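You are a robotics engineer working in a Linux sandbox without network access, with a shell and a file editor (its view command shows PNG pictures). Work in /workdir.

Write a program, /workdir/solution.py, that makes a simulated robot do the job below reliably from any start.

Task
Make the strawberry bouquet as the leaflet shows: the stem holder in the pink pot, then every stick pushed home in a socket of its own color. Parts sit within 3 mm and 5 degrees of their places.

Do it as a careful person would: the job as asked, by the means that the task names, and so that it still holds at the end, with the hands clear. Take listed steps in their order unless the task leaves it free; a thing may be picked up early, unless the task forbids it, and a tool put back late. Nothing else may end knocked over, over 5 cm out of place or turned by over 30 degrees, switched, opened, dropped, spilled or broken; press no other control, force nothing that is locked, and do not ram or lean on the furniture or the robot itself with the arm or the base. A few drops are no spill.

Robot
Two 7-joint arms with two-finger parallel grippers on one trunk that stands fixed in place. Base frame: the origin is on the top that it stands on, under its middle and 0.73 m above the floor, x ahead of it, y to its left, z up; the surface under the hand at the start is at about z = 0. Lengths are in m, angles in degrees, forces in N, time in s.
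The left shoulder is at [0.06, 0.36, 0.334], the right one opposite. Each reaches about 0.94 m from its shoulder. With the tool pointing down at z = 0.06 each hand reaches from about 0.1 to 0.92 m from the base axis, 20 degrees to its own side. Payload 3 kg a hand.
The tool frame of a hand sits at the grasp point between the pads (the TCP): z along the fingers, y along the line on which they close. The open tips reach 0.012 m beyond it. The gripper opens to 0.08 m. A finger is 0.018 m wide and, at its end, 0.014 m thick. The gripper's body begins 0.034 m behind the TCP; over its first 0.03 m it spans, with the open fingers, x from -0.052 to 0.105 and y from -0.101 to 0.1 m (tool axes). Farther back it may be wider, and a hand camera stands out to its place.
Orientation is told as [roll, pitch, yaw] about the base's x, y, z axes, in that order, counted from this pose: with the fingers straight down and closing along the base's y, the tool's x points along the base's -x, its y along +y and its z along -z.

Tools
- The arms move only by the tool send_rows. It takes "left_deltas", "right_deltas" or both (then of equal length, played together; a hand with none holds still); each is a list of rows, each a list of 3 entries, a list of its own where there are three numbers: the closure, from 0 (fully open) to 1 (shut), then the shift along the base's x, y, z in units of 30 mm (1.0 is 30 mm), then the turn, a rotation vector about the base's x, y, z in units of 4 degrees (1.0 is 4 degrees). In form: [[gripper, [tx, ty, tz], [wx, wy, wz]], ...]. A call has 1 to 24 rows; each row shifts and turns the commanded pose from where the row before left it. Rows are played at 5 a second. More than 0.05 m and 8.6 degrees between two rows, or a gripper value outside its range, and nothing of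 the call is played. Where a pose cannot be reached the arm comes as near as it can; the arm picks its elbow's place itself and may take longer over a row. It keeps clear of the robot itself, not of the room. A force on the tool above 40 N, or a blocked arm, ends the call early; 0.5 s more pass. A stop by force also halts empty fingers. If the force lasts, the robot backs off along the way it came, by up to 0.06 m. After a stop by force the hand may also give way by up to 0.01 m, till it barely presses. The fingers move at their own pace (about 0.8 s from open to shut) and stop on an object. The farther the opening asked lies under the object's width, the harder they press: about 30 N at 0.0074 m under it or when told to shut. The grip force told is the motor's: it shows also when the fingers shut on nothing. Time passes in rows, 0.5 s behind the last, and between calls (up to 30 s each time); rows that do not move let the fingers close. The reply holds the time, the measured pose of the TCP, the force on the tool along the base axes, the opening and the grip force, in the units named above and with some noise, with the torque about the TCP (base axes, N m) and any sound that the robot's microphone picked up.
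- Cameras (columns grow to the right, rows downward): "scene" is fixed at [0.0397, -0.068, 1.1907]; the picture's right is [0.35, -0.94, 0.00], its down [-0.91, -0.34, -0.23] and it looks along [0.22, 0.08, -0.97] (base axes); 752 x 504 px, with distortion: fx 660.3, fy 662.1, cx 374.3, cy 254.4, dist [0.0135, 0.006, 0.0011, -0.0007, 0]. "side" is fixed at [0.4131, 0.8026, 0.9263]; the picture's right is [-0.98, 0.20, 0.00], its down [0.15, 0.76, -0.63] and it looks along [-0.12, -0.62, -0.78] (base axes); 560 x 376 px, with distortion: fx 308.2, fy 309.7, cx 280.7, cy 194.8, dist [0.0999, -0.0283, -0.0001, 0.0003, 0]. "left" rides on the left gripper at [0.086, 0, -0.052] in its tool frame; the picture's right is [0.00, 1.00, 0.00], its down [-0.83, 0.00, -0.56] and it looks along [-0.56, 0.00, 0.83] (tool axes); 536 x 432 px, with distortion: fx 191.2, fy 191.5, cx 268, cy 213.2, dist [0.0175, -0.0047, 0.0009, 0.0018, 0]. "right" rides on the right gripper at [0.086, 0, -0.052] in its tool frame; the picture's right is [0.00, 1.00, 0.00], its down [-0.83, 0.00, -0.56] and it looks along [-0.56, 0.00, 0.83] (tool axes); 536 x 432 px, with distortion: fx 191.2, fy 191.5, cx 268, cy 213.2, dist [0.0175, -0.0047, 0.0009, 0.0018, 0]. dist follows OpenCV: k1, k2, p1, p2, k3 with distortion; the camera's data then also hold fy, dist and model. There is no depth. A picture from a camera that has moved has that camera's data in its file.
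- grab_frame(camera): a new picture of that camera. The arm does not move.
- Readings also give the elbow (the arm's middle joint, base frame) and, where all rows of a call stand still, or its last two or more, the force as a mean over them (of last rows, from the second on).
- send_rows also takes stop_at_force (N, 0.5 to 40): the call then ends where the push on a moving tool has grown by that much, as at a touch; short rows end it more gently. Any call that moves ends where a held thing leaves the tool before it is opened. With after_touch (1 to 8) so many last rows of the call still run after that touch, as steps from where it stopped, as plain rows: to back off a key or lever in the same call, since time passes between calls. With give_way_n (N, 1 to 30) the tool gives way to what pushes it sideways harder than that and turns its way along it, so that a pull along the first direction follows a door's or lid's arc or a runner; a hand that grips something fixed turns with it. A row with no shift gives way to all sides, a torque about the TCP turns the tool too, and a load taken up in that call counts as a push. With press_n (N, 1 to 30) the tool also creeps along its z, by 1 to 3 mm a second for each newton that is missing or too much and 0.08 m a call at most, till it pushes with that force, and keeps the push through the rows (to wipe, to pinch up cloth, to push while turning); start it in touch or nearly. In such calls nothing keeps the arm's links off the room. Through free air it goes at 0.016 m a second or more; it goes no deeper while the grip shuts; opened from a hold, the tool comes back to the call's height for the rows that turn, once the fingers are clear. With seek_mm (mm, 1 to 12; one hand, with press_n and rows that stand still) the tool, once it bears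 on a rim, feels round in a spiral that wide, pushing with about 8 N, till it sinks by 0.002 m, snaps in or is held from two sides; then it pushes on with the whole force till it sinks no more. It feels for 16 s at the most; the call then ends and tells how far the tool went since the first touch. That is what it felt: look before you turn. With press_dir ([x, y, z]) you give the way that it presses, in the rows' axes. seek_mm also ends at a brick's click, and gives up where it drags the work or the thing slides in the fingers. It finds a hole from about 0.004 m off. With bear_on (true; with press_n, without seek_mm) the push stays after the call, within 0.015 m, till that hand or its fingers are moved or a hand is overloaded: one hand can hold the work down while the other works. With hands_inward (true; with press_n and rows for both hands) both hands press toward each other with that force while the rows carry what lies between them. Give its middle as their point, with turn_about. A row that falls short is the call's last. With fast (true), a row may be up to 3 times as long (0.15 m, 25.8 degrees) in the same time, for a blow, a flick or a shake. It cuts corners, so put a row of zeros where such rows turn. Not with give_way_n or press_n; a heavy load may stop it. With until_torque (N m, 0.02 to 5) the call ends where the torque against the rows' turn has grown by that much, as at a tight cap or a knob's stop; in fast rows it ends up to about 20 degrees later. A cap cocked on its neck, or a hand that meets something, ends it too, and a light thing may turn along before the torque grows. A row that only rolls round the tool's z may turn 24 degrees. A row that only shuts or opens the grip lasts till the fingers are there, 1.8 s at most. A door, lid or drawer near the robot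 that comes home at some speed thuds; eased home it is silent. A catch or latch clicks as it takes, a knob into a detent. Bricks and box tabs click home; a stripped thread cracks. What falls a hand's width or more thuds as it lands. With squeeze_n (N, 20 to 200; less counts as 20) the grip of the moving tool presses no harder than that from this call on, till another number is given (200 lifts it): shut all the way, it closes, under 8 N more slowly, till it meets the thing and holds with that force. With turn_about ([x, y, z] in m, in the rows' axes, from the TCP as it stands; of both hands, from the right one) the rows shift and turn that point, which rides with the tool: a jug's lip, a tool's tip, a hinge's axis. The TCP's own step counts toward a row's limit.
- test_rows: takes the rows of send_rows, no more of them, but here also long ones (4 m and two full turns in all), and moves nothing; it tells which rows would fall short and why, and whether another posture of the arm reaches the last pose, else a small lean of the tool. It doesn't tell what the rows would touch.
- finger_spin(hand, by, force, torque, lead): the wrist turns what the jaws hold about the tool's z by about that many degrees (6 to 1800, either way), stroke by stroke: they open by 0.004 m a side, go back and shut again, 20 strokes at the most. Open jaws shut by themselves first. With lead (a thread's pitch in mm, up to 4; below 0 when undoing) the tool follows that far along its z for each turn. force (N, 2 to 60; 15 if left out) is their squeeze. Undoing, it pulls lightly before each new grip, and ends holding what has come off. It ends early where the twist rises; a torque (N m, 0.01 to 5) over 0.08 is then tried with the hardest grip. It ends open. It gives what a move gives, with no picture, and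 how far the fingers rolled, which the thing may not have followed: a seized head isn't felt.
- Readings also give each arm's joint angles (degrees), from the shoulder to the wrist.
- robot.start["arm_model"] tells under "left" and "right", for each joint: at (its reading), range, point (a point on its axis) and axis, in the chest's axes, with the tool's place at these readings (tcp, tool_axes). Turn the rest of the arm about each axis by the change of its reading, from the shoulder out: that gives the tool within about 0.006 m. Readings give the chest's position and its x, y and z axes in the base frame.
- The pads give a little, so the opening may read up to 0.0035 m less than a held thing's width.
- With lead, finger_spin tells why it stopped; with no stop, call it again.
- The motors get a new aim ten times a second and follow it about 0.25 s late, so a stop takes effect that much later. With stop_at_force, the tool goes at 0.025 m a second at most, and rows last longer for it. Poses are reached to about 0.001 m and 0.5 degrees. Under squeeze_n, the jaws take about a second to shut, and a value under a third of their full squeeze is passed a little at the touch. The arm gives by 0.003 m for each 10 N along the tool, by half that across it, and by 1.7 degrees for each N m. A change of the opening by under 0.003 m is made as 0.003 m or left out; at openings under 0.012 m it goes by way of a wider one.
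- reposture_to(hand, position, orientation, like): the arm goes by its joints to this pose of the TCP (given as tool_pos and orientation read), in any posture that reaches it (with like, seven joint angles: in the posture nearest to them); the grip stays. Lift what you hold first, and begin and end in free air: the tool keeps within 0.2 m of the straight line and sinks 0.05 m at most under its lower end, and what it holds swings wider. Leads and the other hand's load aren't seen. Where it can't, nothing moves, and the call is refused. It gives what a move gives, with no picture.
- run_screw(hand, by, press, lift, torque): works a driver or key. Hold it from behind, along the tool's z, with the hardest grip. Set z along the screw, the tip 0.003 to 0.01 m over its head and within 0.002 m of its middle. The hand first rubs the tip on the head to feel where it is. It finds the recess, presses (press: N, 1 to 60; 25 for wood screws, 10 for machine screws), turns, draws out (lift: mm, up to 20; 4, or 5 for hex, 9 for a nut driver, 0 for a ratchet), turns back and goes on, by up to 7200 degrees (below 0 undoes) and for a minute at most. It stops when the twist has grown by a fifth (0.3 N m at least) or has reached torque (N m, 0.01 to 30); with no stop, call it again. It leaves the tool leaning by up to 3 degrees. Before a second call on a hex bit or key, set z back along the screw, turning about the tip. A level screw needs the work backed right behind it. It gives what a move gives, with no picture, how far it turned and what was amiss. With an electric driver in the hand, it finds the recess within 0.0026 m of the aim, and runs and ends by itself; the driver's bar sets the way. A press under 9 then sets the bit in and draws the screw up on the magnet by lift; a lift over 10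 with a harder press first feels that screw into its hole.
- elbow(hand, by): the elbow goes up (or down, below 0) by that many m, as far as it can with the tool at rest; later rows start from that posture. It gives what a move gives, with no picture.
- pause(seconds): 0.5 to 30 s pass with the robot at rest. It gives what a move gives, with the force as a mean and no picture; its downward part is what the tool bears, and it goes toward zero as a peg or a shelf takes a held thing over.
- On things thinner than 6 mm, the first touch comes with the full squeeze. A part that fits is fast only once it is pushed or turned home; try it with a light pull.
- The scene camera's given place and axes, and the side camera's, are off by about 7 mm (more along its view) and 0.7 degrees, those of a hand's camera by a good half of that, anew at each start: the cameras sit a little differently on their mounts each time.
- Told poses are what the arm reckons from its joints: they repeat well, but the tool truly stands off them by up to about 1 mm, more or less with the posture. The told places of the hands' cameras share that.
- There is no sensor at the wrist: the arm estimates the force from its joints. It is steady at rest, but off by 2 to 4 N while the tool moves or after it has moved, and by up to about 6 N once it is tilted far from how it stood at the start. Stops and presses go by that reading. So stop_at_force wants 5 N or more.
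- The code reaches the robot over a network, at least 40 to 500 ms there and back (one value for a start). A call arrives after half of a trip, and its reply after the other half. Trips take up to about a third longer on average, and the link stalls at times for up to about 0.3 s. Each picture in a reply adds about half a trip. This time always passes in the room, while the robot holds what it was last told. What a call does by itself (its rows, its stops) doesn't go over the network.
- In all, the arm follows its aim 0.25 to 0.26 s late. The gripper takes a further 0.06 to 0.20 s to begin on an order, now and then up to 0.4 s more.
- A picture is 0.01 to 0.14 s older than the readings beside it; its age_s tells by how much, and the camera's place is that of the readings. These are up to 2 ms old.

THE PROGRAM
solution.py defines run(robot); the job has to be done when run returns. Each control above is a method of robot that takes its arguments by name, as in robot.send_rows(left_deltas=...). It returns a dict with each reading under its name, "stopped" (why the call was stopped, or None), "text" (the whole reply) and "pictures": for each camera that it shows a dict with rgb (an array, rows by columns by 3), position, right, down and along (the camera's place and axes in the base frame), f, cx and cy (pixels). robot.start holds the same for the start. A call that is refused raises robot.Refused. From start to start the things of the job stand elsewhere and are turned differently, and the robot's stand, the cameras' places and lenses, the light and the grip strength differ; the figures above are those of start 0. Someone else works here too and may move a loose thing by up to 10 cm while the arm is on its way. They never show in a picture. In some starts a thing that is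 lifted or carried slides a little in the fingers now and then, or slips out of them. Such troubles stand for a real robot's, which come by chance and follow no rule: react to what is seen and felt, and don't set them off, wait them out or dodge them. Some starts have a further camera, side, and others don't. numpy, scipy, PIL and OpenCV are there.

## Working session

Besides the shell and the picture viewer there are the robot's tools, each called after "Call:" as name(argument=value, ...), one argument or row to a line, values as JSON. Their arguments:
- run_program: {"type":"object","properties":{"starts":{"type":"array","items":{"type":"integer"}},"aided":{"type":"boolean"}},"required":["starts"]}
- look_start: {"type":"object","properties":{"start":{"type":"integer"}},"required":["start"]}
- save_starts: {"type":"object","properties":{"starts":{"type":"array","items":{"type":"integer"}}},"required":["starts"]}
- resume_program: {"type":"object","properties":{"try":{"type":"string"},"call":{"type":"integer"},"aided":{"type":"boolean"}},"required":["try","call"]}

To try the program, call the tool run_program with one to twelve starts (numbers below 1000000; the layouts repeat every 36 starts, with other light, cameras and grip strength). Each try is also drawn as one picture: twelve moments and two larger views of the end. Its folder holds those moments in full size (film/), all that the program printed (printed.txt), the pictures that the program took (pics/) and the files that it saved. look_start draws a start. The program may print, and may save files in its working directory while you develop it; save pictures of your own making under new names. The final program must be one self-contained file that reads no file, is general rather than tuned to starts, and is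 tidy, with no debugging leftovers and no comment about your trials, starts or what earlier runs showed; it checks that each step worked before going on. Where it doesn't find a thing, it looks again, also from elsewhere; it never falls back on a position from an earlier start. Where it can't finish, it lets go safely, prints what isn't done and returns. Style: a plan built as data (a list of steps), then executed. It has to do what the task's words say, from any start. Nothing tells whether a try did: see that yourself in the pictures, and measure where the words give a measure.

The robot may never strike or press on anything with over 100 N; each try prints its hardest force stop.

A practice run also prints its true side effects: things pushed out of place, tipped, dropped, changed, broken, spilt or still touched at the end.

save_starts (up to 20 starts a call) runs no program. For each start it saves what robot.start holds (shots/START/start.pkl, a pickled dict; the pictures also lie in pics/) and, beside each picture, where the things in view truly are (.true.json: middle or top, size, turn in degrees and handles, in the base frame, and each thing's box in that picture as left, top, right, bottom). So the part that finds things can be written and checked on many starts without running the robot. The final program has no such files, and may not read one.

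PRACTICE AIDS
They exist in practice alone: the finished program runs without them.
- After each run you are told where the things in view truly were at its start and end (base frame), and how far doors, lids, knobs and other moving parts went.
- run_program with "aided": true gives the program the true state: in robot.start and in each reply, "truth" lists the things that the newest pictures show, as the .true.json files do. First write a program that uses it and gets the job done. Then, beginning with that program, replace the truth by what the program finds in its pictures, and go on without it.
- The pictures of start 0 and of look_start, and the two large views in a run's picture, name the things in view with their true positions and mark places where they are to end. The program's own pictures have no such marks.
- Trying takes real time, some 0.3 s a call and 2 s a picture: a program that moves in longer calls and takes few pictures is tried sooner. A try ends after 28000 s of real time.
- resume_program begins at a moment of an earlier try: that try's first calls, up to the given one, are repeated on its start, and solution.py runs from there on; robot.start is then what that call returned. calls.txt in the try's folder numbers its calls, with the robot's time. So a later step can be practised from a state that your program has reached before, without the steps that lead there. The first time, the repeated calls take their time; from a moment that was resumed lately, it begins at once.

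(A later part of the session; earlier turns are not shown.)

Call:
run_program(
  starts=[228,232,233,234,237,240,242,243,246,247],
)

```text
start 228: the program ran to its end; ended at 1401 s after 688 calls; force stops 0; side effects: none; picture: runs/038_start228/film.png
truly, at the start (base frame, m): pink pot middle [0.29, -0.031, 0.038], turned 89.0 degrees; stem holder middle [0.44, 0.161, 0.028], turned -95.0 degrees; gold strawberry skewer middle [0.353, -0.292, 0.077], turned 126.0 degrees; white strawberry skewer middle [0.262, -0.259, 0.056], turned -173.0 degrees; white strawberry skewer middle [0.275, -0.145, 0.022], turned -89.0 degrees; white strawberry skewer middle [0.302, -0.359, 0.077], turned -55.0 degrees; white strawberry skewer middle [0.493, 0.051, 0.021], turned 20.0 degrees; pink strawberry skewer middle [0.474, 0.584, 0.02], turned 156.0 degrees; pink strawberry skewer middle [0.272, 0.271, 0.063], turned -98.0 degrees; pink strawberry skewer middle [0.222, 0.146, 0.023], turned -169.0 degrees; pink strawberry skewer middle [0.243, 0.07, 0.023], turned -64.0 degrees; pink strawberry skewer middle [0.33, 0.331, 0.063], turned 131.0 degrees; pink strawberry skewer middle [0.33, 0.269, 0.063], turned -129.0 degrees; pink strawberry skewer middle [0.33, 0.211, 0.063], turned -84.0 degrees; pink strawberry skewer middle [0.398, 0.159, 0.043], turned -53.0 degrees; chocolate heart pick middle [0.36, -0.35, 0.084], turned 98.0 degrees
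truly, at the end (base frame, m): pink pot middle [0.29, -0.031, 0.038], turned 89.0 degrees; stem holder middle [0.291, -0.031, 0.078], turned 134.0 degrees; gold strawberry skewer middle [0.293, -0.031, 0.15], turned -15.0 degrees; white strawberry skewer middle [0.292, 0.01, 0.124], turned 48.0 degrees; white strawberry skewer middle [0.29, -0.073, 0.124], turned -174.0 degrees; white strawberry skewer middle [0.249, -0.03, 0.124], turned -19.0 degrees; white strawberry skewer middle [0.332, -0.032, 0.124], turned -111.0 degrees; pink strawberry skewer middle [0.356, -0.006, 0.106], turned -102.0 degrees; pink strawberry skewer middle [0.227, -0.003, 0.106], turned -109.0 degrees; pink strawberry skewer middle [0.319, 0.033, 0.106], turned 175.0 degrees; pink strawberry skewer middle [0.265, 0.034, 0.106], turned 1.0 degrees; pink strawberry skewer middle [0.355, -0.059, 0.106], turned -105.0 degrees; pink strawberry skewer middle [0.316, -0.096, 0.106], turned -159.0 degrees; pink strawberry skewer middle [0.226, -0.056, 0.106], turned 156.0 degrees; pink strawberry skewer middle [0.262, -0.095, 0.106], turned -64.0 degrees; chocolate heart pick middle [0.25, 0.011, 0.129], turned -137.0 degrees
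needed: the stick cannot be made out between the hands.
Another way is needed: the stick cannot be made out between the hands.
Another way is needed: the stick has slid in the fingers.
Another way is needed: the stick has slid in the fingers.
Another way is needed: the stick has slid in the fingers.
t 1401 cpu 165 calls 686 pics 159 mem 251

start 232: the program ran to its end; ended at 1611 s after 867 calls; force stops 0; side effects: none; picture: runs/038_start232/film.png
truly, at the start (base frame, m): pink pot middle [0.259, -0.027, 0.038], turned 175.0 degrees; stem holder middle [0.449, 0.11, 0.028], turned -90.0 degrees; gold strawberry skewer middle [0.326, -0.291, 0.077], turned 122.0 degrees; white strawberry skewer middle [0.266, -0.233, 0.077], turned 176.0 degrees; white strawberry skewer middle [0.268, -0.292, 0.077], turned 19.0 degrees; white strawberry skewer middle [0.268, -0.352, 0.077], turned -59.0 degrees; white strawberry skewer middle [0.21, -0.23, 0.026], turned -124.0 degrees; pink strawberry skewer middle [0.27, 0.33, 0.063], turned -114.0 degrees; pink strawberry skewer middle [0.272, 0.271, 0.063], turned -98.0 degrees; pink strawberry skewer middle [0.322, 0.083, 0.023], turned -95.0 degrees; pink strawberry skewer middle [0.291, 0.113, 0.051], turned -37.0 degrees; pink strawberry skewer middle [0.33, 0.331, 0.063], turned 131.0 degrees; pink strawberry skewer middle [0.33, 0.269, 0.063], turned -129.0 degrees; pink strawberry skewer middle [0.33, 0.211, 0.063], turned -84.0 degrees; pink strawberry skewer middle [0.33, 0.15, 0.063], turned -115.0 degrees; chocolate heart pick middle [0.328, -0.35, 0.084], turned 93.0 degrees
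truly, at the end (base frame, m): pink pot middle [0.259, -0.027, 0.038], turned 175.0 degrees; stem holder middle [0.259, -0.027, 0.078], turned -144.0 degrees; gold strawberry skewer middle [0.256, -0.029, 0.15], turned 120.0 degrees; white strawberry skewer middle [0.218, -0.021, 0.124], turned -110.0 degrees; white strawberry skewer middle [0.253, -0.068, 0.124], turned 168.0 degrees; white strawberry skewer middle [0.3, -0.033, 0.124], turned -59.0 degrees; white strawberry skewer middle [0.265, 0.014, 0.124], turned 143.0 degrees; pink strawberry skewer middle [0.242, 0.041, 0.106], turned -21.0 degrees; pink strawberry skewer middle [0.318, -0.063, 0.106], turned -85.0 degrees; pink strawberry skewer middle [0.222, -0.087, 0.106], turned -34.0 degrees; pink strawberry skewer middle [0.296, 0.033, 0.106], turned 154.0 degrees; pink strawberry skewer middle [0.199, 0.01, 0.106], turned -95.0 degrees; pink strawberry skewer middle [0.276, -0.095, 0.106], turned -168.0 degrees; pink strawberry skewer middle [0.327, -0.011, 0.106], turned -21.0 degrees; pink strawberry skewer middle [0.191, -0.044, 0.106], turned 120.0 degrees; chocolate heart pick middle [0.294, -0.075, 0.129], turned 36.0 degrees
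 slid in the fingers.
Another way is needed: the left hand has no clear way.
Another way is needed: the stick has slid in the fingers.
Another way is needed: the stick has slid in the fingers.
Another way is needed: the stick has slid in the fingers.
Another way is needed: the stick finds no bottom.
t 1610 cpu 204 calls 842 pics 192 mem 284

start 233: the program ran to its end; ended at 1120 s after 551 calls; force stops 0; side effects: none; picture: runs/038_start233/film.png
truly, at the start (base frame, m): pink pot middle [0.266, -0.022, 0.038], turned 136.0 degrees; stem holder middle [0.44, 0.102, 0.028], turned -83.0 degrees; gold strawberry skewer middle [0.325, -0.292, 0.077], turned 120.0 degrees; white strawberry skewer middle [0.346, -0.143, 0.022], turned -52.0 degrees; white strawberry skewer middle [0.407, -0.156, 0.027], turned -49.0 degrees; white strawberry skewer middle [0.267, -0.351, 0.077], turned -61.0 degrees; white strawberry skewer middle [0.329, -0.233, 0.077], turned 123.0 degrees; pink strawberry skewer middle [0.27, 0.329, 0.063], turned -114.0 degrees; pink strawberry skewer middle [0.272, 0.271, 0.063], turned -98.0 degrees; pink strawberry skewer middle [0.272, 0.209, 0.063], turned 147.0 degrees; pink strawberry skewer middle [0.271, 0.149, 0.063], turned -6.0 degrees; pink strawberry skewer middle [0.33, 0.331, 0.063], turned 131.0 degrees; pink strawberry skewer middle [0.33, 0.269, 0.063], turned -129.0 degrees; pink strawberry skewer middle [0.33, 0.211, 0.063], turned -84.0 degrees; pink strawberry skewer middle [0.33, 0.149, 0.063], turned -115.0 degrees; chocolate heart pick middle [0.326, -0.35, 0.084], turned 91.0 degrees
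truly, at the end (base frame, m): pink pot middle [0.266, -0.022, 0.038], turned 136.0 degrees; stem holder middle [0.266, -0.022, 0.078], turned -174.0 degrees; gold strawberry skewer middle [0.268, -0.024, 0.15], turned 75.0 degrees; white strawberry skewer middle [0.234, 0.003, 0.124], turned 164.0 degrees; white strawberry skewer middle [0.292, 0.01, 0.124], turned -44.0 degrees; white strawberry skewer middle [0.299, -0.048, 0.124], turned 72.0 degrees; white strawberry skewer middle [0.24, -0.055, 0.124], turned 78.0 degrees; pink strawberry skewer middle [0.3, -0.083, 0.106], turned -158.0 degrees; pink strawberry skewer middle [0.286, 0.045, 0.106], turned -178.0 degrees; pink strawberry skewer middle [0.327, 0.011, 0.106], turned 53.0 degrees; pink strawberry skewer middle [0.205, -0.056, 0.106], turned 160.0 degrees; pink strawberry skewer middle [0.199, -0.003, 0.106], turned -122.0 degrees; pink strawberry skewer middle [0.232, 0.039, 0.106], turned -98.0 degrees; pink strawberry skewer middle [0.334, -0.042, 0.106], turned 171.0 degrees; pink strawberry skewer middle [0.246, -0.089, 0.106], turned -80.0 degrees; chocolate heart pick middle [0.273, -0.081, 0.129], turned 6.0 degrees

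t 1120 cpu 107 calls 551 pics 133 mem 247

start 234: the program ran to its end; ended at 1261 s after 695 calls; force stops 0; side effects: none; picture: runs/038_start234/film.png
truly, at the start (base frame, m): pink pot middle [0.292, -0.028, 0.038], turned 84.0 degrees; stem holder middle [0.447, 0.082, 0.028], turned -87.0 degrees; gold strawberry skewer middle [0.27, -0.291, 0.058], turned -30.0 degrees; white strawberry skewer middle [0.14, -0.064, 0.022], turned -137.0 degrees; white strawberry skewer middle [0.364, -0.144, 0.022], turned -58.0 degrees; white strawberry skewer middle [0.272, -0.351, 0.077], turned -60.0 degrees; white strawberry skewer middle [0.33, -0.229, 0.077], turned 124.0 degrees; pink strawberry skewer middle [0.27, 0.33, 0.063], turned -114.0 degrees; pink strawberry skewer middle [0.272, 0.271, 0.063], turned -98.0 degrees; pink strawberry skewer middle [0.322, 0.334, 0.051], turned 162.0 degrees; pink strawberry skewer middle [0.244, 0.081, 0.023], turned -104.0 degrees; pink strawberry skewer middle [0.563, 0.513, 0.02], turned -46.0 degrees; pink strawberry skewer middle [0.333, 0.272, 0.063], turned -129.0 degrees; pink strawberry skewer middle [0.33, 0.211, 0.063], turned -84.0 degrees; pink strawberry skewer middle [0.447, 0.414, 0.012], turned 10.0 degrees; chocolate heart pick middle [0.331, -0.348, 0.084], turned 92.0 degrees
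truly, at the end (base frame, m): pink pot middle [0.292, -0.028, 0.038], turned 84.0 degrees; stem holder middle [0.292, -0.029, 0.078], turned 134.0 degrees; gold strawberry skewer middle [0.294, -0.028, 0.15], turned -89.0 degrees; white strawberry skewer middle [0.292, 0.013, 0.124], turned -95.0 degrees; white strawberry skewer middle [0.333, -0.029, 0.124], turned -147.0 degrees; white strawberry skewer middle [0.291, -0.07, 0.124], turned -30.0 degrees; white strawberry skewer middle [0.25, -0.028, 0.124], turned 50.0 degrees; pink strawberry skewer middle [0.356, -0.002, 0.106], turned -82.0 degrees; pink strawberry skewer middle [0.356, -0.056, 0.106], turned 22.0 degrees; pink strawberry skewer middle [0.227, -0.055, 0.106], turned 113.0 degrees; pink strawberry skewer middle [0.264, -0.093, 0.106], turned -10.0 degrees; pink strawberry skewer middle [0.266, 0.036, 0.106], turned 93.0 degrees; pink strawberry skewer middle [0.318, -0.093, 0.106], turned -173.0 degrees; pink strawberry skewer middle [0.227, -0.001, 0.106], turned -160.0 degrees; pink strawberry skewer middle [0.319, 0.036, 0.106], turned 14.0 degrees; chocolate heart pick middle [0.334, 0.013, 0.129], turned 135.0 degrees
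s moved.
Another way is needed: the stick has slid in the fingers.
Another way is needed: the stick has slid in the fingers.
Another way is needed: the stick has slid in the fingers.
Another way is needed: the stick has slid in the fingers.
Another way is needed: the stick has turned in the fingers.
t 1261 cpu 159 calls 695 pics 164 mem 259

start 237: the program ran to its end; ended at 1598 s after 901 calls; force stops 0; side effects: none; picture: runs/038_start237/film.png
truly, at the start (base frame, m): pink pot middle [0.256, -0.04, 0.038], turned 114.0 degrees; stem holder middle [0.422, 0.064, 0.028], turned -87.0 degrees; gold strawberry skewer middle [0.329, -0.29, 0.077], turned 121.0 degrees; white strawberry skewer middle [0.27, -0.23, 0.077], turned 175.0 degrees; white strawberry skewer middle [0.27, -0.291, 0.077], turned 18.0 degrees; white strawberry skewer middle [0.272, -0.351, 0.077], turned -60.0 degrees; white strawberry skewer middle [0.253, -0.168, 0.022], turned -30.0 degrees; pink strawberry skewer middle [0.25, 0.351, 0.063], turned -111.0 degrees; pink strawberry skewer middle [0.255, 0.293, 0.063], turned -95.0 degrees; pink strawberry skewer middle [0.258, 0.231, 0.063], turned 150.0 degrees; pink strawberry skewer middle [0.26, 0.171, 0.063], turned -3.0 degrees; pink strawberry skewer middle [0.31, 0.356, 0.063], turned 134.0 degrees; pink strawberry skewer middle [0.313, 0.294, 0.063], turned -126.0 degrees; pink strawberry skewer middle [0.315, 0.236, 0.063], turned -81.0 degrees; pink strawberry skewer middle [0.274, 0.081, 0.023], turned -74.0 degrees; chocolate heart pick middle [0.331, -0.348, 0.084], turned 92.0 degrees
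truly, at the end (base frame, m): pink pot middle [0.256, -0.04, 0.038], turned 114.0 degrees; stem holder middle [0.255, -0.039, 0.078], turned -150.0 degrees; gold strawberry skewer middle [0.255, -0.041, 0.15], turned 106.0 degrees; white strawberry skewer middle [0.215, -0.028, 0.124], turned -117.0 degrees; white strawberry skewer middle [0.244, -0.079, 0.124], turned -152.0 degrees; white strawberry skewer middle [0.294, -0.05, 0.124], turned 17.0 degrees; white strawberry skewer middle [0.265, 0.001, 0.124], turned 61.0 degrees; pink strawberry skewer middle [0.297, 0.016, 0.106], turned -40.0 degrees; pink strawberry skewer middle [0.245, 0.03, 0.106], turned 32.0 degrees; pink strawberry skewer middle [0.199, 0.003, 0.106], turned 75.0 degrees; pink strawberry skewer middle [0.211, -0.095, 0.106], turned -15.0 degrees; pink strawberry skewer middle [0.324, -0.031, 0.106], turned 101.0 degrees; pink strawberry skewer middle [0.31, -0.082, 0.106], turned -110.0 degrees; pink strawberry skewer middle [0.264, -0.108, 0.106], turned -135.0 degrees; pink strawberry skewer middle [0.185, -0.048, 0.106], turned -35.0 degrees; chocolate heart pick middle [0.203, -0.069, 0.129], turned -59.0 degrees
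tick has slid in the fingers.
Another way is needed: the stick has slid in the fingers.
Another way is needed: the stick has slid in the fingers.
Another way is needed: the stick has slid in the fingers.
Setback: the left hand has lost its load.
Another way is needed: the left hand has no clear way.
t 1598 cpu 200 calls 900 pics 223 mem 297

start 240: the program ran to its end; ended at 1021 s after 563 calls; force stops 0; side effects: none; picture: runs/038_start240/film.png
truly, at the start (base frame, m): pink pot middle [0.256, -0.011, 0.038], turned 68.0 degrees; stem holder middle [0.44, 0.122, 0.028], turned -90.0 degrees; gold strawberry skewer middle [0.329, -0.291, 0.077], turned 121.0 degrees; white strawberry skewer middle [0.25, -0.19, 0.023], turned 131.0 degrees; white strawberry skewer middle [0.27, -0.291, 0.077], turned 18.0 degrees; white strawberry skewer middle [0.272, -0.351, 0.077], turned -60.0 degrees; white strawberry skewer middle [0.36, -0.143, 0.022], turned -69.0 degrees; pink strawberry skewer middle [0.306, 0.373, 0.023], turned 108.0 degrees; pink strawberry skewer middle [0.272, 0.271, 0.063], turned -98.0 degrees; pink strawberry skewer middle [0.338, 0.282, 0.052], turned -89.0 degrees; pink strawberry skewer middle [0.27, 0.149, 0.063], turned -6.0 degrees; pink strawberry skewer middle [0.333, 0.33, 0.063], turned 132.0 degrees; pink strawberry skewer middle [0.333, 0.269, 0.063], turned -128.0 degrees; pink strawberry skewer middle [0.33, 0.211, 0.063], turned -84.0 degrees; pink strawberry skewer middle [0.33, 0.149, 0.063], turned -115.0 degrees; chocolate heart pick middle [0.33, -0.348, 0.084], turned 92.0 degrees
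truly, at the end (base frame, m): pink pot middle [0.256, -0.011, 0.038], turned 68.0 degrees; stem holder middle [0.256, -0.011, 0.078], turned 36.0 degrees; gold strawberry skewer middle [0.257, -0.013, 0.15], turned 15.0 degrees; white strawberry skewer middle [0.262, 0.03, 0.124], turned 98.0 degrees; white strawberry skewer middle [0.215, -0.005, 0.124], turned 121.0 degrees; white strawberry skewer middle [0.25, -0.052, 0.124], turned -30.0 degrees; white strawberry skewer middle [0.297, -0.017, 0.124], turned -31.0 degrees; pink strawberry skewer middle [0.273, -0.079, 0.106], turned -12.0 degrees; pink strawberry skewer middle [0.324, 0.006, 0.106], turned -121.0 degrees; pink strawberry skewer middle [0.188, -0.028, 0.106], turned -35.0 degrees; pink strawberry skewer middle [0.317, -0.047, 0.106], turned -143.0 degrees; pink strawberry skewer middle [0.196, 0.025, 0.106], turned -124.0 degrees; pink strawberry skewer middle [0.239, 0.057, 0.106], turned -85.0 degrees; pink strawberry skewer middle [0.292, 0.049, 0.106], turned -95.0 degrees; pink strawberry skewer middle [0.22, -0.071, 0.106], turned -65.0 degrees; chocolate heart pick middle [0.291, -0.059, 0.129], turned 39.0 degrees
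Another way is needed: the stick has slid in the fingers.
t 1021 cpu 107 calls 563 pics 135 mem 248

start 242: the program ran to its end; ended at 1278 s after 595 calls; force stops 0; side effects: none; picture: runs/038_start242/film.png
truly, at the start (base frame, m): pink pot middle [0.291, -0.042, 0.038], turned 76.0 degrees; stem holder middle [0.432, 0.129, 0.028], turned -91.0 degrees; gold strawberry skewer middle [0.279, -0.161, 0.026], turned 63.0 degrees; white strawberry skewer middle [0.278, -0.154, 0.022], turned -54.0 degrees; white strawberry skewer middle [0.271, -0.289, 0.077], turned 18.0 degrees; white strawberry skewer middle [0.272, -0.351, 0.077], turned -60.0 degrees; white strawberry skewer middle [0.359, -0.135, 0.022], turned -81.0 degrees; pink strawberry skewer middle [0.255, 0.347, 0.063], turned -111.0 degrees; pink strawberry skewer middle [0.26, 0.289, 0.063], turned -95.0 degrees; pink strawberry skewer middle [0.292, 0.325, 0.053], turned 17.0 degrees; pink strawberry skewer middle [0.212, 0.066, 0.023], turned -67.0 degrees; pink strawberry skewer middle [0.318, 0.349, 0.063], turned 134.0 degrees; pink strawberry skewer middle [0.321, 0.291, 0.063], turned -126.0 degrees; pink strawberry skewer middle [0.321, 0.232, 0.063], turned -81.0 degrees; pink strawberry skewer middle [0.324, 0.17, 0.063], turned -112.0 degrees; chocolate heart pick middle [0.331, -0.348, 0.084], turned 92.0 degrees
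truly, at the end (base frame, m): pink pot middle [0.291, -0.042, 0.038], turned 76.0 degrees; stem holder middle [0.291, -0.041, 0.078], turned 6.0 degrees; gold strawberry skewer middle [0.288, -0.041, 0.15], turned 113.0 degrees; white strawberry skewer middle [0.317, -0.009, 0.124], turned -144.0 degrees; white strawberry skewer middle [0.265, -0.074, 0.124], turned 153.0 degrees; white strawberry skewer middle [0.324, -0.067, 0.124], turned 29.0 degrees; white strawberry skewer middle [0.259, -0.015, 0.124], turned 168.0 degrees; pink strawberry skewer middle [0.359, -0.06, 0.106], turned -140.0 degrees; pink strawberry skewer middle [0.353, -0.008, 0.106], turned 47.0 degrees; pink strawberry skewer middle [0.325, -0.102, 0.106], turned -139.0 degrees; pink strawberry skewer middle [0.23, -0.074, 0.106], turned -99.0 degrees; pink strawberry skewer middle [0.311, 0.026, 0.106], turned -176.0 degrees; pink strawberry skewer middle [0.257, 0.02, 0.106], turned 40.0 degrees; pink strawberry skewer middle [0.224, -0.021, 0.106], turned 171.0 degrees; pink strawberry skewer middle [0.272, -0.108, 0.106], turned -136.0 degrees; chocolate heart pick middle [0.285, 0.018, 0.129], turned 7.0 degrees
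ocket.
Another way is needed: the stick has slid in the fingers.
Another way is needed: the stick has slid in the fingers.
Another way is needed: the stick has slid in the fingers.
Another way is needed: the stick has turned in the fingers.
Another way is needed: the stick has turned in the fingers.
t 1277 cpu 160 calls 595 pics 150 mem 251

start 243: the program ran to its end; ended at 1463 s after 716 calls; force stops 0; side effects: none; picture: runs/038_start243/film.png
truly, at the start (base frame, m): pink pot middle [0.331, 0.06, 0.038], turned -90.0 degrees; stem holder middle [0.441, 0.224, 0.028], turned -83.0 degrees; gold strawberry skewer middle [0.215, -0.122, 0.022], turned -153.0 degrees; white strawberry skewer middle [0.336, -0.058, 0.022], turned -34.0 degrees; white strawberry skewer middle [0.218, 0.012, 0.023], turned -117.0 degrees; white strawberry skewer middle [0.141, -0.178, 0.022], turned -124.0 degrees; white strawberry skewer middle [0.33, -0.129, 0.077], turned 124.0 degrees; pink strawberry skewer middle [0.317, 0.489, 0.015], turned -58.0 degrees; pink strawberry skewer middle [0.272, 0.371, 0.063], turned -98.0 degrees; pink strawberry skewer middle [0.27, 0.311, 0.063], turned 148.0 degrees; pink strawberry skewer middle [0.27, 0.249, 0.063], turned -6.0 degrees; pink strawberry skewer middle [0.624, 0.562, 0.02], turned 114.0 degrees; pink strawberry skewer middle [0.33, 0.369, 0.063], turned -129.0 degrees; pink strawberry skewer middle [0.217, 0.19, 0.023], turned 23.0 degrees; pink strawberry skewer middle [0.423, 0.588, 0.02], turned -174.0 degrees; chocolate heart pick middle [0.331, -0.251, 0.084], turned 92.0 degrees
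truly, at the end (base frame, m): pink pot middle [0.331, 0.06, 0.038], turned -90.0 degrees; stem holder middle [0.33, 0.06, 0.078], turned 172.0 degrees; gold strawberry skewer middle [0.332, 0.062, 0.15], turned 110.0 degrees; white strawberry skewer middle [0.355, 0.027, 0.124], turned -53.0 degrees; white strawberry skewer middle [0.363, 0.085, 0.124], turned 80.0 degrees; white strawberry skewer middle [0.306, 0.093, 0.124], turned 111.0 degrees; white strawberry skewer middle [0.297, 0.035, 0.124], turned -156.0 degrees; pink strawberry skewer middle [0.366, 0.12, 0.106], turned -141.0 degrees; pink strawberry skewer middle [0.391, 0.024, 0.106], turned -133.0 degrees; pink strawberry skewer middle [0.398, 0.077, 0.106], turned -90.0 degrees; pink strawberry skewer middle [0.313, 0.128, 0.106], turned -145.0 degrees; pink strawberry skewer middle [0.262, 0.042, 0.106], turned 13.0 degrees; pink strawberry skewer middle [0.27, 0.095, 0.106], turned 12.0 degrees; pink strawberry skewer middle [0.294, 0.0, 0.106], turned -24.0 degrees; pink strawberry skewer middle [0.348, -0.008, 0.106], turned -10.0 degrees; chocolate heart pick middle [0.389, 0.051, 0.129], turned 82.0 degrees
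eded: the stick has turned in the fingers.
Another way is needed: the stick has turned in the fingers.
Another way is needed: the right hand was held up (refused: it found no way there; nothing moved).
Another way is needed: the right hand was held up (refused: it found no way there; nothing moved).
t 1463 cpu 148 calls 712 pics 160 mem 257

start 246: the program ran to its end; ended at 6769 s after 3961 calls; force stops 1, the hardest at 40 N; side effects: none; picture: runs/038_start246/film.png
truly, at the start (base frame, m): pink pot middle [0.335, -0.062, 0.038], turned -178.0 degrees; stem holder middle [0.449, 0.133, 0.028], turned -90.0 degrees; gold strawberry skewer middle [0.191, -0.229, 0.015], turned 163.0 degrees; white strawberry skewer middle [0.272, -0.231, 0.077], turned 175.0 degrees; white strawberry skewer middle [0.259, -0.299, 0.053], turned -34.0 degrees; white strawberry skewer middle [0.24, -0.169, 0.022], turned -165.0 degrees; white strawberry skewer middle [0.477, -0.173, 0.014], turned -19.0 degrees; pink strawberry skewer middle [0.213, 0.57, 0.023], turned 94.0 degrees; pink strawberry skewer middle [0.27, 0.272, 0.063], turned -101.0 degrees; pink strawberry skewer middle [0.231, 0.272, 0.05], turned -118.0 degrees; pink strawberry skewer middle [0.223, 0.096, 0.023], turned 51.0 degrees; pink strawberry skewer middle [0.33, 0.331, 0.063], turned 131.0 degrees; pink strawberry skewer middle [0.33, 0.269, 0.063], turned -129.0 degrees; pink strawberry skewer middle [0.331, 0.209, 0.063], turned -84.0 degrees; pink strawberry skewer middle [0.333, 0.074, 0.023], turned -103.0 degrees; chocolate heart pick middle [0.331, -0.348, 0.084], turned 92.0 degrees
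truly, at the end (base frame, m): pink pot middle [0.33, -0.06, 0.038], turned -173.0 degrees; stem holder middle [0.329, -0.061, 0.078], turned 151.0 degrees; gold strawberry skewer middle [0.327, -0.059, 0.15], turned 95.0 degrees; white strawberry skewer middle [0.289, -0.073, 0.124], turned 82.0 degrees; white strawberry skewer middle [0.317, -0.021, 0.124], turned -23.0 degrees; white strawberry skewer middle [0.369, -0.049, 0.124], turned -176.0 degrees; white strawberry skewer middle [0.341, -0.101, 0.124], turned 179.0 degrees; pink strawberry skewer middle [0.285, -0.006, 0.106], turned -162.0 degrees; pink strawberry skewer middle [0.373, -0.116, 0.106], turned 23.0 degrees; pink strawberry skewer middle [0.444, -0.005, 0.02], turned 150.0 degrees; pink strawberry skewer middle [0.274, -0.105, 0.106], turned -32.0 degrees; pink strawberry skewer middle [0.321, -0.131, 0.106], turned 36.0 degrees; pink strawberry skewer middle [0.398, -0.068, 0.106], turned -75.0 degrees; pink strawberry skewer middle [0.259, -0.053, 0.106], turned -141.0 degrees; pink strawberry skewer middle [0.352, 0.25, 0.021], turned 97.0 degrees; chocolate heart pick middle [0.381, -0.089, 0.129], turned 65.0 degrees
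ers.
Setback: the stick met something on its way to the socket.
Setback: the stick met something on its way to the socket.
Setback: the stick met something on its way to the socket.
Setback: the stick met something on its way to the socket.
Not done: 2 of the sockets for a pink strawberry are empty.
t 6769 cpu 763 calls 3954 pics 1118 mem 330

start 247: the program ran to its end; ended at 1054 s after 601 calls; force stops 0; side effects: none; picture: runs/038_start247/film.png
truly, at the start (base frame, m): pink pot middle [0.331, 0.06, 0.038], turned -90.0 degrees; stem holder middle [0.439, 0.201, 0.028], turned -91.0 degrees; gold strawberry skewer middle [0.364, -0.058, 0.02], turned -91.0 degrees; white strawberry skewer middle [0.27, -0.13, 0.077], turned 175.0 degrees; white strawberry skewer middle [0.204, -0.158, 0.022], turned 38.0 degrees; white strawberry skewer middle [0.272, -0.251, 0.077], turned -60.0 degrees; white strawberry skewer middle [0.245, -0.058, 0.024], turned -142.0 degrees; pink strawberry skewer middle [0.27, 0.43, 0.063], turned -114.0 degrees; pink strawberry skewer middle [0.272, 0.371, 0.063], turned -98.0 degrees; pink strawberry skewer middle [0.272, 0.309, 0.063], turned 148.0 degrees; pink strawberry skewer middle [0.271, 0.249, 0.063], turned -6.0 degrees; pink strawberry skewer middle [0.484, 0.611, 0.023], turned -25.0 degrees; pink strawberry skewer middle [0.33, 0.369, 0.063], turned -129.0 degrees; pink strawberry skewer middle [0.23, 0.164, 0.023], turned -80.0 degrees; pink strawberry skewer middle [0.33, 0.25, 0.063], turned -115.0 degrees; chocolate heart pick middle [0.331, -0.248, 0.084], turned 92.0 degrees
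truly, at the end (base frame, m): pink pot middle [0.331, 0.06, 0.038], turned -90.0 degrees; stem holder middle [0.331, 0.06, 0.078], turned 172.0 degrees; gold strawberry skewer middle [0.332, 0.058, 0.15], turned 97.0 degrees; white strawberry skewer middle [0.298, 0.035, 0.124], turned 102.0 degrees; white strawberry skewer middle [0.364, 0.085, 0.124], turned 164.0 degrees; white strawberry skewer middle [0.356, 0.027, 0.124], turned 81.0 degrees; white strawberry skewer middle [0.306, 0.093, 0.124], turned -29.0 degrees; pink strawberry skewer middle [0.367, 0.121, 0.106], turned -113.0 degrees; pink strawberry skewer middle [0.391, 0.025, 0.106], turned -133.0 degrees; pink strawberry skewer middle [0.399, 0.078, 0.106], turned -84.0 degrees; pink strawberry skewer middle [0.271, 0.096, 0.106], turned -2.0 degrees; pink strawberry skewer middle [0.349, -0.008, 0.106], turned 53.0 degrees; pink strawberry skewer middle [0.263, 0.042, 0.106], turned 70.0 degrees; pink strawberry skewer middle [0.295, 0.0, 0.106], turned -64.0 degrees; pink strawberry skewer middle [0.314, 0.128, 0.106], turned -137.0 degrees; chocolate heart pick middle [0.39, 0.052, 0.129], turned 82.0 degrees
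needed: the stick cannot be made out between the hands.
Another way is needed: the stick cannot be made out between the hands.
Another way is needed: the stick has slid in the fingers.
Another way is needed: the stick has slid in the fingers.
Another way is needed: the stick has slid in the fingers.
t 1054 cpu 111 calls 601 pics 143 mem 253
```

```bash
cd /workdir; cat /tmp/seq_all.txt | cut -c1-140 | sort -n | awk '{print}' | grep -v "lays 0 drags 0 noroute 0 nofollow 0.*\[\]$"; grep -n -v '^[0-9]*     ' runs/038_start246/log.txt | cut -c1-125 | head -130
```

```text
    return _wrapfunc(a, 'argmin', axis=axis, out=out, **kwds)
    return bound(*args, **kwds)
ValueError: attempt to get argmin of an empty sequence
real	37m53.034s
sys	1m20.502s
user	44m41.211s
4 274s shift [0. 0.] handovers 10 lays 1 drags 0 noroute 0 nofollow 0 worst [7.2, 7.2, 7.7] []
5 274s shift [37. 21.] handovers 5 lays 0 drags 1 noroute 0 nofollow 0 worst [4.8, 7.0, 11.1] []
7             ~~~~~~~~~^^^^^^^^^^^^^^^^^^^^^^
7 164s shift [0. 0.] handovers 5 lays 0 drags 0 noroute 0 nofollow 1 worst [7.1, 7.5, 8.3] []
10 112s shift [ 8. 29.] handovers 7 lays 0 drags 1 noroute 0 nofollow 0 worst [5.5, 8.1, 9.1] []
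11 121s shift [0. 0.] handovers 9 lays 0 drags 0 noroute 0 nofollow 0 worst [7.4, 7.5, 9.9] ['!!! the stick cannot be brought to a socket']
12 234s shift [0. 0.] handovers 7 lays 1 drags 0 noroute 0 nofollow 0 worst [5.6, 5.9, 7.7] []
14 156s shift [0. 0.] handovers 9 lays 1 drags 0 noroute 0 nofollow 0 worst [6.5, 6.6, 11.6] []
28 92s shift [30. 30.] handovers 9 lays 0 drags 1 noroute 0 nofollow 0 worst [7.2, 8.1, 10.3] []
29 165s shift [0. 0.] handovers 9 lays 0 drags 1 noroute 0 nofollow 0 worst [8.5, 9.9, 11.8] []
1:48 SURVEY pics 1-14 sticks 17 loose 9 planted 0 seated False
2:48   PICK left holder [.45,.133,.0] set [0,0,0,0,0,0,0] cost 0.1 exit 1 call 36
7:87   SET DOWN [.334,-.063,.097] call 45
10:97   PICK left gold [.204,-.189,.016] set [69,-86,-49,4,6,2,9] cost 6.7 exit 1 call 50
11:103    stop: refused: it found no way there; nothing moved
12:Another way is needed: the left hand was held up (refused: it found no way there; nothing moved).
13:103   PICK left gold [.204,-.189,.016] set [47,-89,-47,9,6,1,7] cost 8.0 exit 1 call 52
19:138   TAKE right gold [.427,-.022,.28] set [0,-30,90,0,4,0,8] cost 1.6 exit None call 72
22:156   INSERT right 0 cost 0.1 call 81
24:Another way is needed: the stick has slid in the fingers.
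26:163   INSERT right 0 cost 0.0 call 86
36:176   PICK left white [.273,-.231,.12] set [0,-10,60,0,4,0,8] cost 0.6 exit 1 call 95
40:205   INSERT left 4 cost 0.0 call 105
50:220   PICK left white [.249,-.129,.016] set [40,110,135,0,2,0,9] cost 4.4 exit 1 call 114
55:257   TAKE right white [.353,.023,.301] set [0,20,165,0,4,0,8] cost 0.8 exit None call 132
58:274   INSERT right 2 cost 0.1 call 140
68:294   PICK left white [.287,-.268,.046] set [70,90,135,0,2,0,9] cost 5.4 exit 1 call 151
69:309    stop: refused: it found no way there; nothing moved
70:Another way is needed: the left hand was held up (refused: it found no way there; nothing moved).
71:309   PICK left white [.287,-.268,.046] set [70,-90,315,0,2,0,9] cost 5.5 exit 1 call 156
76:341   TAKE right white [.364,.106,.383] set [0,-10,135,0,4,0,8] cost 1.0 exit None call 171
79:357   INSERT right 3 cost 0.0 call 179
81:Another way is needed: the stick has slid in the fingers.
83:367   INSERT right 3 cost 0.0 call 185
93:381   PICK left white [.488,-.132,.016] set [58,-89,-41,4,4,-1,9] cost 5.5 exit 1 call 194
98:Another way is needed: the stick cannot be made out between the hands.
101:Another way is needed: the stick cannot be made out between the hands.
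104:Another way is needed: the stick cannot be made out between the hands.
107:471   TAKE right white [.474,-.096,.265] set [0,-20,135,0,4,0,8] cost 1.3 exit None call 238
110:490   INSERT right 1 cost 0.1 call 247
112:Another way is needed: the stick has slid in the fingers.
114:496   INSERT right 1 cost 0.1 call 252
116:Another way is needed: the stick has slid in the fingers.
119:508   INSERT right 1 cost 0.1 call 260
129:522   PICK right red [.39,-.227,.148] set [0,-10,180,0,4,0,8] cost 0.6 exit 1 call 269
133:541   INSERT right 8 cost 0.0 call 277
135:Another way is needed: the stick has slid in the fingers.
137:554   INSERT right 8 cost 0.0 call 285
147:567   PICK left red [.39,-.287,.148] set [0,10,0,0,4,0,8] cost 0.6 exit 1 call 294
151:592   INSERT left 5 cost 0.0 call 305
161:609   PICK left red [.331,-.347,.148] set [0,10,0,0,4,0,8] cost 0.6 exit 1 call 315
165:627   INSERT left 6 cost 0.0 call 324
175:642   PICK right red [.525,-.226,.007] set [45,86,90,-2,8,0,7] cost 6.5 exit 1 call 333
179:Setback: the right hand did not get hold.
180:721 SURVEY pics 85-98 sticks 17 loose 5 planted 8 seated True
181:721   PICK right red [.582,-.248,.008] set [50,91,-24,-2,7,-1,8] cost 6.0 exit 1 call 385
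187:Another way is needed: the stick cannot be made out between the hands.
190:Another way is needed: the stick cannot be made out between the hands.
193:834   TAKE left red [.407,.094,.334] set [0,0,0,0,4,0,8] cost 1.2 exit None call 439
195:Setback: the left hand met something on its way in.
196:902 SURVEY pics 107-120 sticks 16 loose 4 planted 8 seated True
199:929   TAKE left red [.392,.032,.392] set [0,10,0,0,4,0,8] cost 1.1 exit None call 496
201:Setback: the left hand met something on its way in.
202:1000 SURVEY pics 123-136 sticks 16 loose 4 planted 8 seated True
205:1030   TAKE left red [.482,.116,.283] set [0,-20,0,0,4,0,8] cost 1.3 exit None call 553
210:1052   INSERT left 6 cost 0.0 call 565
224:1091   PICK right pink [.33,.209,.091] set [0,-10,255,0,4,0,8] cost 0.7 exit 1 call 586
228:1123   INSERT right 13 cost -0.0 call 596
238:1140   PICK left pink [.328,.269,.091] set [0,-20,315,0,4,0,8] cost 0.8 exit 1 call 606
242:1170   INSERT left 9 cost 0.2 call 617
252:1186   PICK left pink [.328,.333,.092] set [0,-20,0,0,4,0,8] cost 0.8 exit 1 call 626
256:1213   INSERT left 15 cost 0.1 call 637
266:1239   PICK right pink [.268,.274,.091] set [0,-20,15,0,4,0,8] cost 0.8 exit 1 call 651
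274:Another way is needed: the stick has turned in the fingers.
280:Another way is needed: the stick has turned in the fingers.
284:1325   INSERT right 16 cost 1.2 call 694
289:Another way is needed: the stick has slid in the fingers.
291:1343   INSERT right 16 cost 1.1 call 704
293:Another way is needed: the stick has slid in the fingers.
295:1354   INSERT right 16 cost 1.2 call 711
310:1374   PICK right pink [.305,.082,.016] set [63,103,159,0,3,1,8] cost 4.7 exit 2 call 726
311:Setback: the right hand was held up (stopped (right hand): the force on the tool passed its limit at 40 N (the readings a
312:1446 SURVEY pics 185-198 sticks 16 loose 3 planted 13 seated True
313:1446   PICK right pink [.244,.079,.016] set [55,90,225,0,2,0,9] cost 3.9 exit 1 call 772
318:1504   TAKE left pink [.453,-.115,.3] set [0,0,180,0,4,0,8] cost 1.1 exit None call 794
321:1522   INSERT left 14 cost 0.6 call 803
331:1542   PICK right pink [.313,.079,.016] set [69,-80,-67,1,8,1,5] cost 8.6 exit 2 call 814
334:Setback: the right hand met something on its way in.
335:1651 SURVEY pics 207-226 sticks 16 loose 2 planted 14 seated True
336:1651   PICK left pink [.24,.572,.017] set [64,83,-155,-1,3,-3,7] cost 6.0 exit 1 call 885
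340:1690    stop: refused: it found no way there; nothing moved
343:1705   TAKE right pink [.381,.018,.329] set [0,-10,210,0,4,0,8] cost 1.1 exit None call 908
346:1722   INSERT right 12 cost 0.2 call 916
348:Another way is needed: the stick has slid in the fingers.
350:1733   INSERT right 12 cost 0.3 call 923
352:Another way is needed: the stick has slid in the fingers.
355:1747   INSERT right 12 cost 0.3 call 933
365:1761   PICK right pink [.313,.079,.017] set [0,-88,-42,-23,5,-1,7] cost 9.3 exit 2 call 942
368:Setback: the right hand met something on its way in.
369:1870 SURVEY pics 241-260 sticks 16 loose 1 planted 15 seated True
370:1870   PICK right pink [.312,.079,.017] set [0,78,132,-23,1,-2,7] cost 10.1 exit 2 call 1012
374:Setback: the right hand met something on its way in.
375:1989 SURVEY pics 263-282 sticks 16 loose 1 planted 15 seated True
376:1989   PICK left pink [.313,.079,.017] set [0,-98,-42,-24,4,-1,7] cost 13.2 exit 1 call 1087
379:Setback: the left hand met something on its way in.
380:2097 SURVEY pics 284-303 sticks 16 loose 1 planted 15 seated True
381:2097   PICK right pink [.313,.079,.015] set [0,88,138,-45,6,-1,4] cost 15.3 exit 2 call 1153
385:Setback: the right hand met something on its way in.
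386:2208 SURVEY pics 306-325 sticks 16 loose 1 planted 15 seated True
387:2208   PICK right pink [.312,.08,.017] set [32,-76,-67,-15,9,4,7] cost 12.2 exit 1 call 1225
391:Setback: the right hand met something on its way in.
392:2319 SURVEY pics 328-347 sticks 16 loose 1 planted 15 seated True
393:2319   PICK right pink [.313,.079,.017] set [0,59,129,-23,7,-1,4] cost 14.3 exit 2 call 1293
402:Another way is needed: the stick has turned in the fingers.
404:2377   INSERT right 10 cost 0.5 call 1321
409:Setback: the stick met something on its way to the socket.
410:2475 SURVEY pics 357-376 sticks 15 loose 0 planted 15 seated True
413:2502   INSERT right 10 cost 0.9 call 1399
418:Setback: the stick met something on its way to the socket.
419:2614 SURVEY pics 380-399 sticks 15 loose 0 planted 15 seated True
421:2625   INSERT right 10 cost 2.4 call 1475
426:Setback: the stick met something on its way to the socket.
427:2729 SURVEY pics 402-421 sticks 15 loose 0 planted 15 seated True
429:2739   INSERT right 10 cost 3.1 call 1547
434:Setback: the stick met something on its way to the socket.
435:2849 SURVEY pics 424-443 sticks 15 loose 0 planted 15 seated True
438:2866   TAKE left pink [.358,.111,.333] set [40,-110,165,0,2,0,9] cost 4.4 exit None call 1629
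442:Another way is needed: the stick cannot be made out between the hands.
445:Another way is needed: the stick cannot be made out between the hands.
448:2930   TAKE right pink [.365,-.056,.325] set [0,-30,15,0,4,0,8] cost 1.7 exit None call 1660
451:2949   INSERT right 11 cost 0.0 call 1669
453:Another way is needed: the stick has slid in the fingers.
455:2960   INSERT right 11 cost 0.0 call 1676
460:Setback: the stick met something on its way to the socket.
461:3070 SURVEY pics 456-475 sticks 15 loose 0 planted 15 seated True
464:3096   INSERT right 10 cost 0.2 call 1761
469:Setback: the stick met something on its way to the socket.
470:3189 SURVEY pics 479-498 sticks 15 loose 0 planted 15 seated True
473:3216   TAKE left pink [.439,.07,.319] set [55,-90,180,0,2,0,9] cost 1.7 exit None call 1837
475:3235   SET DOWN [.49,.462,.016] call 1845
```

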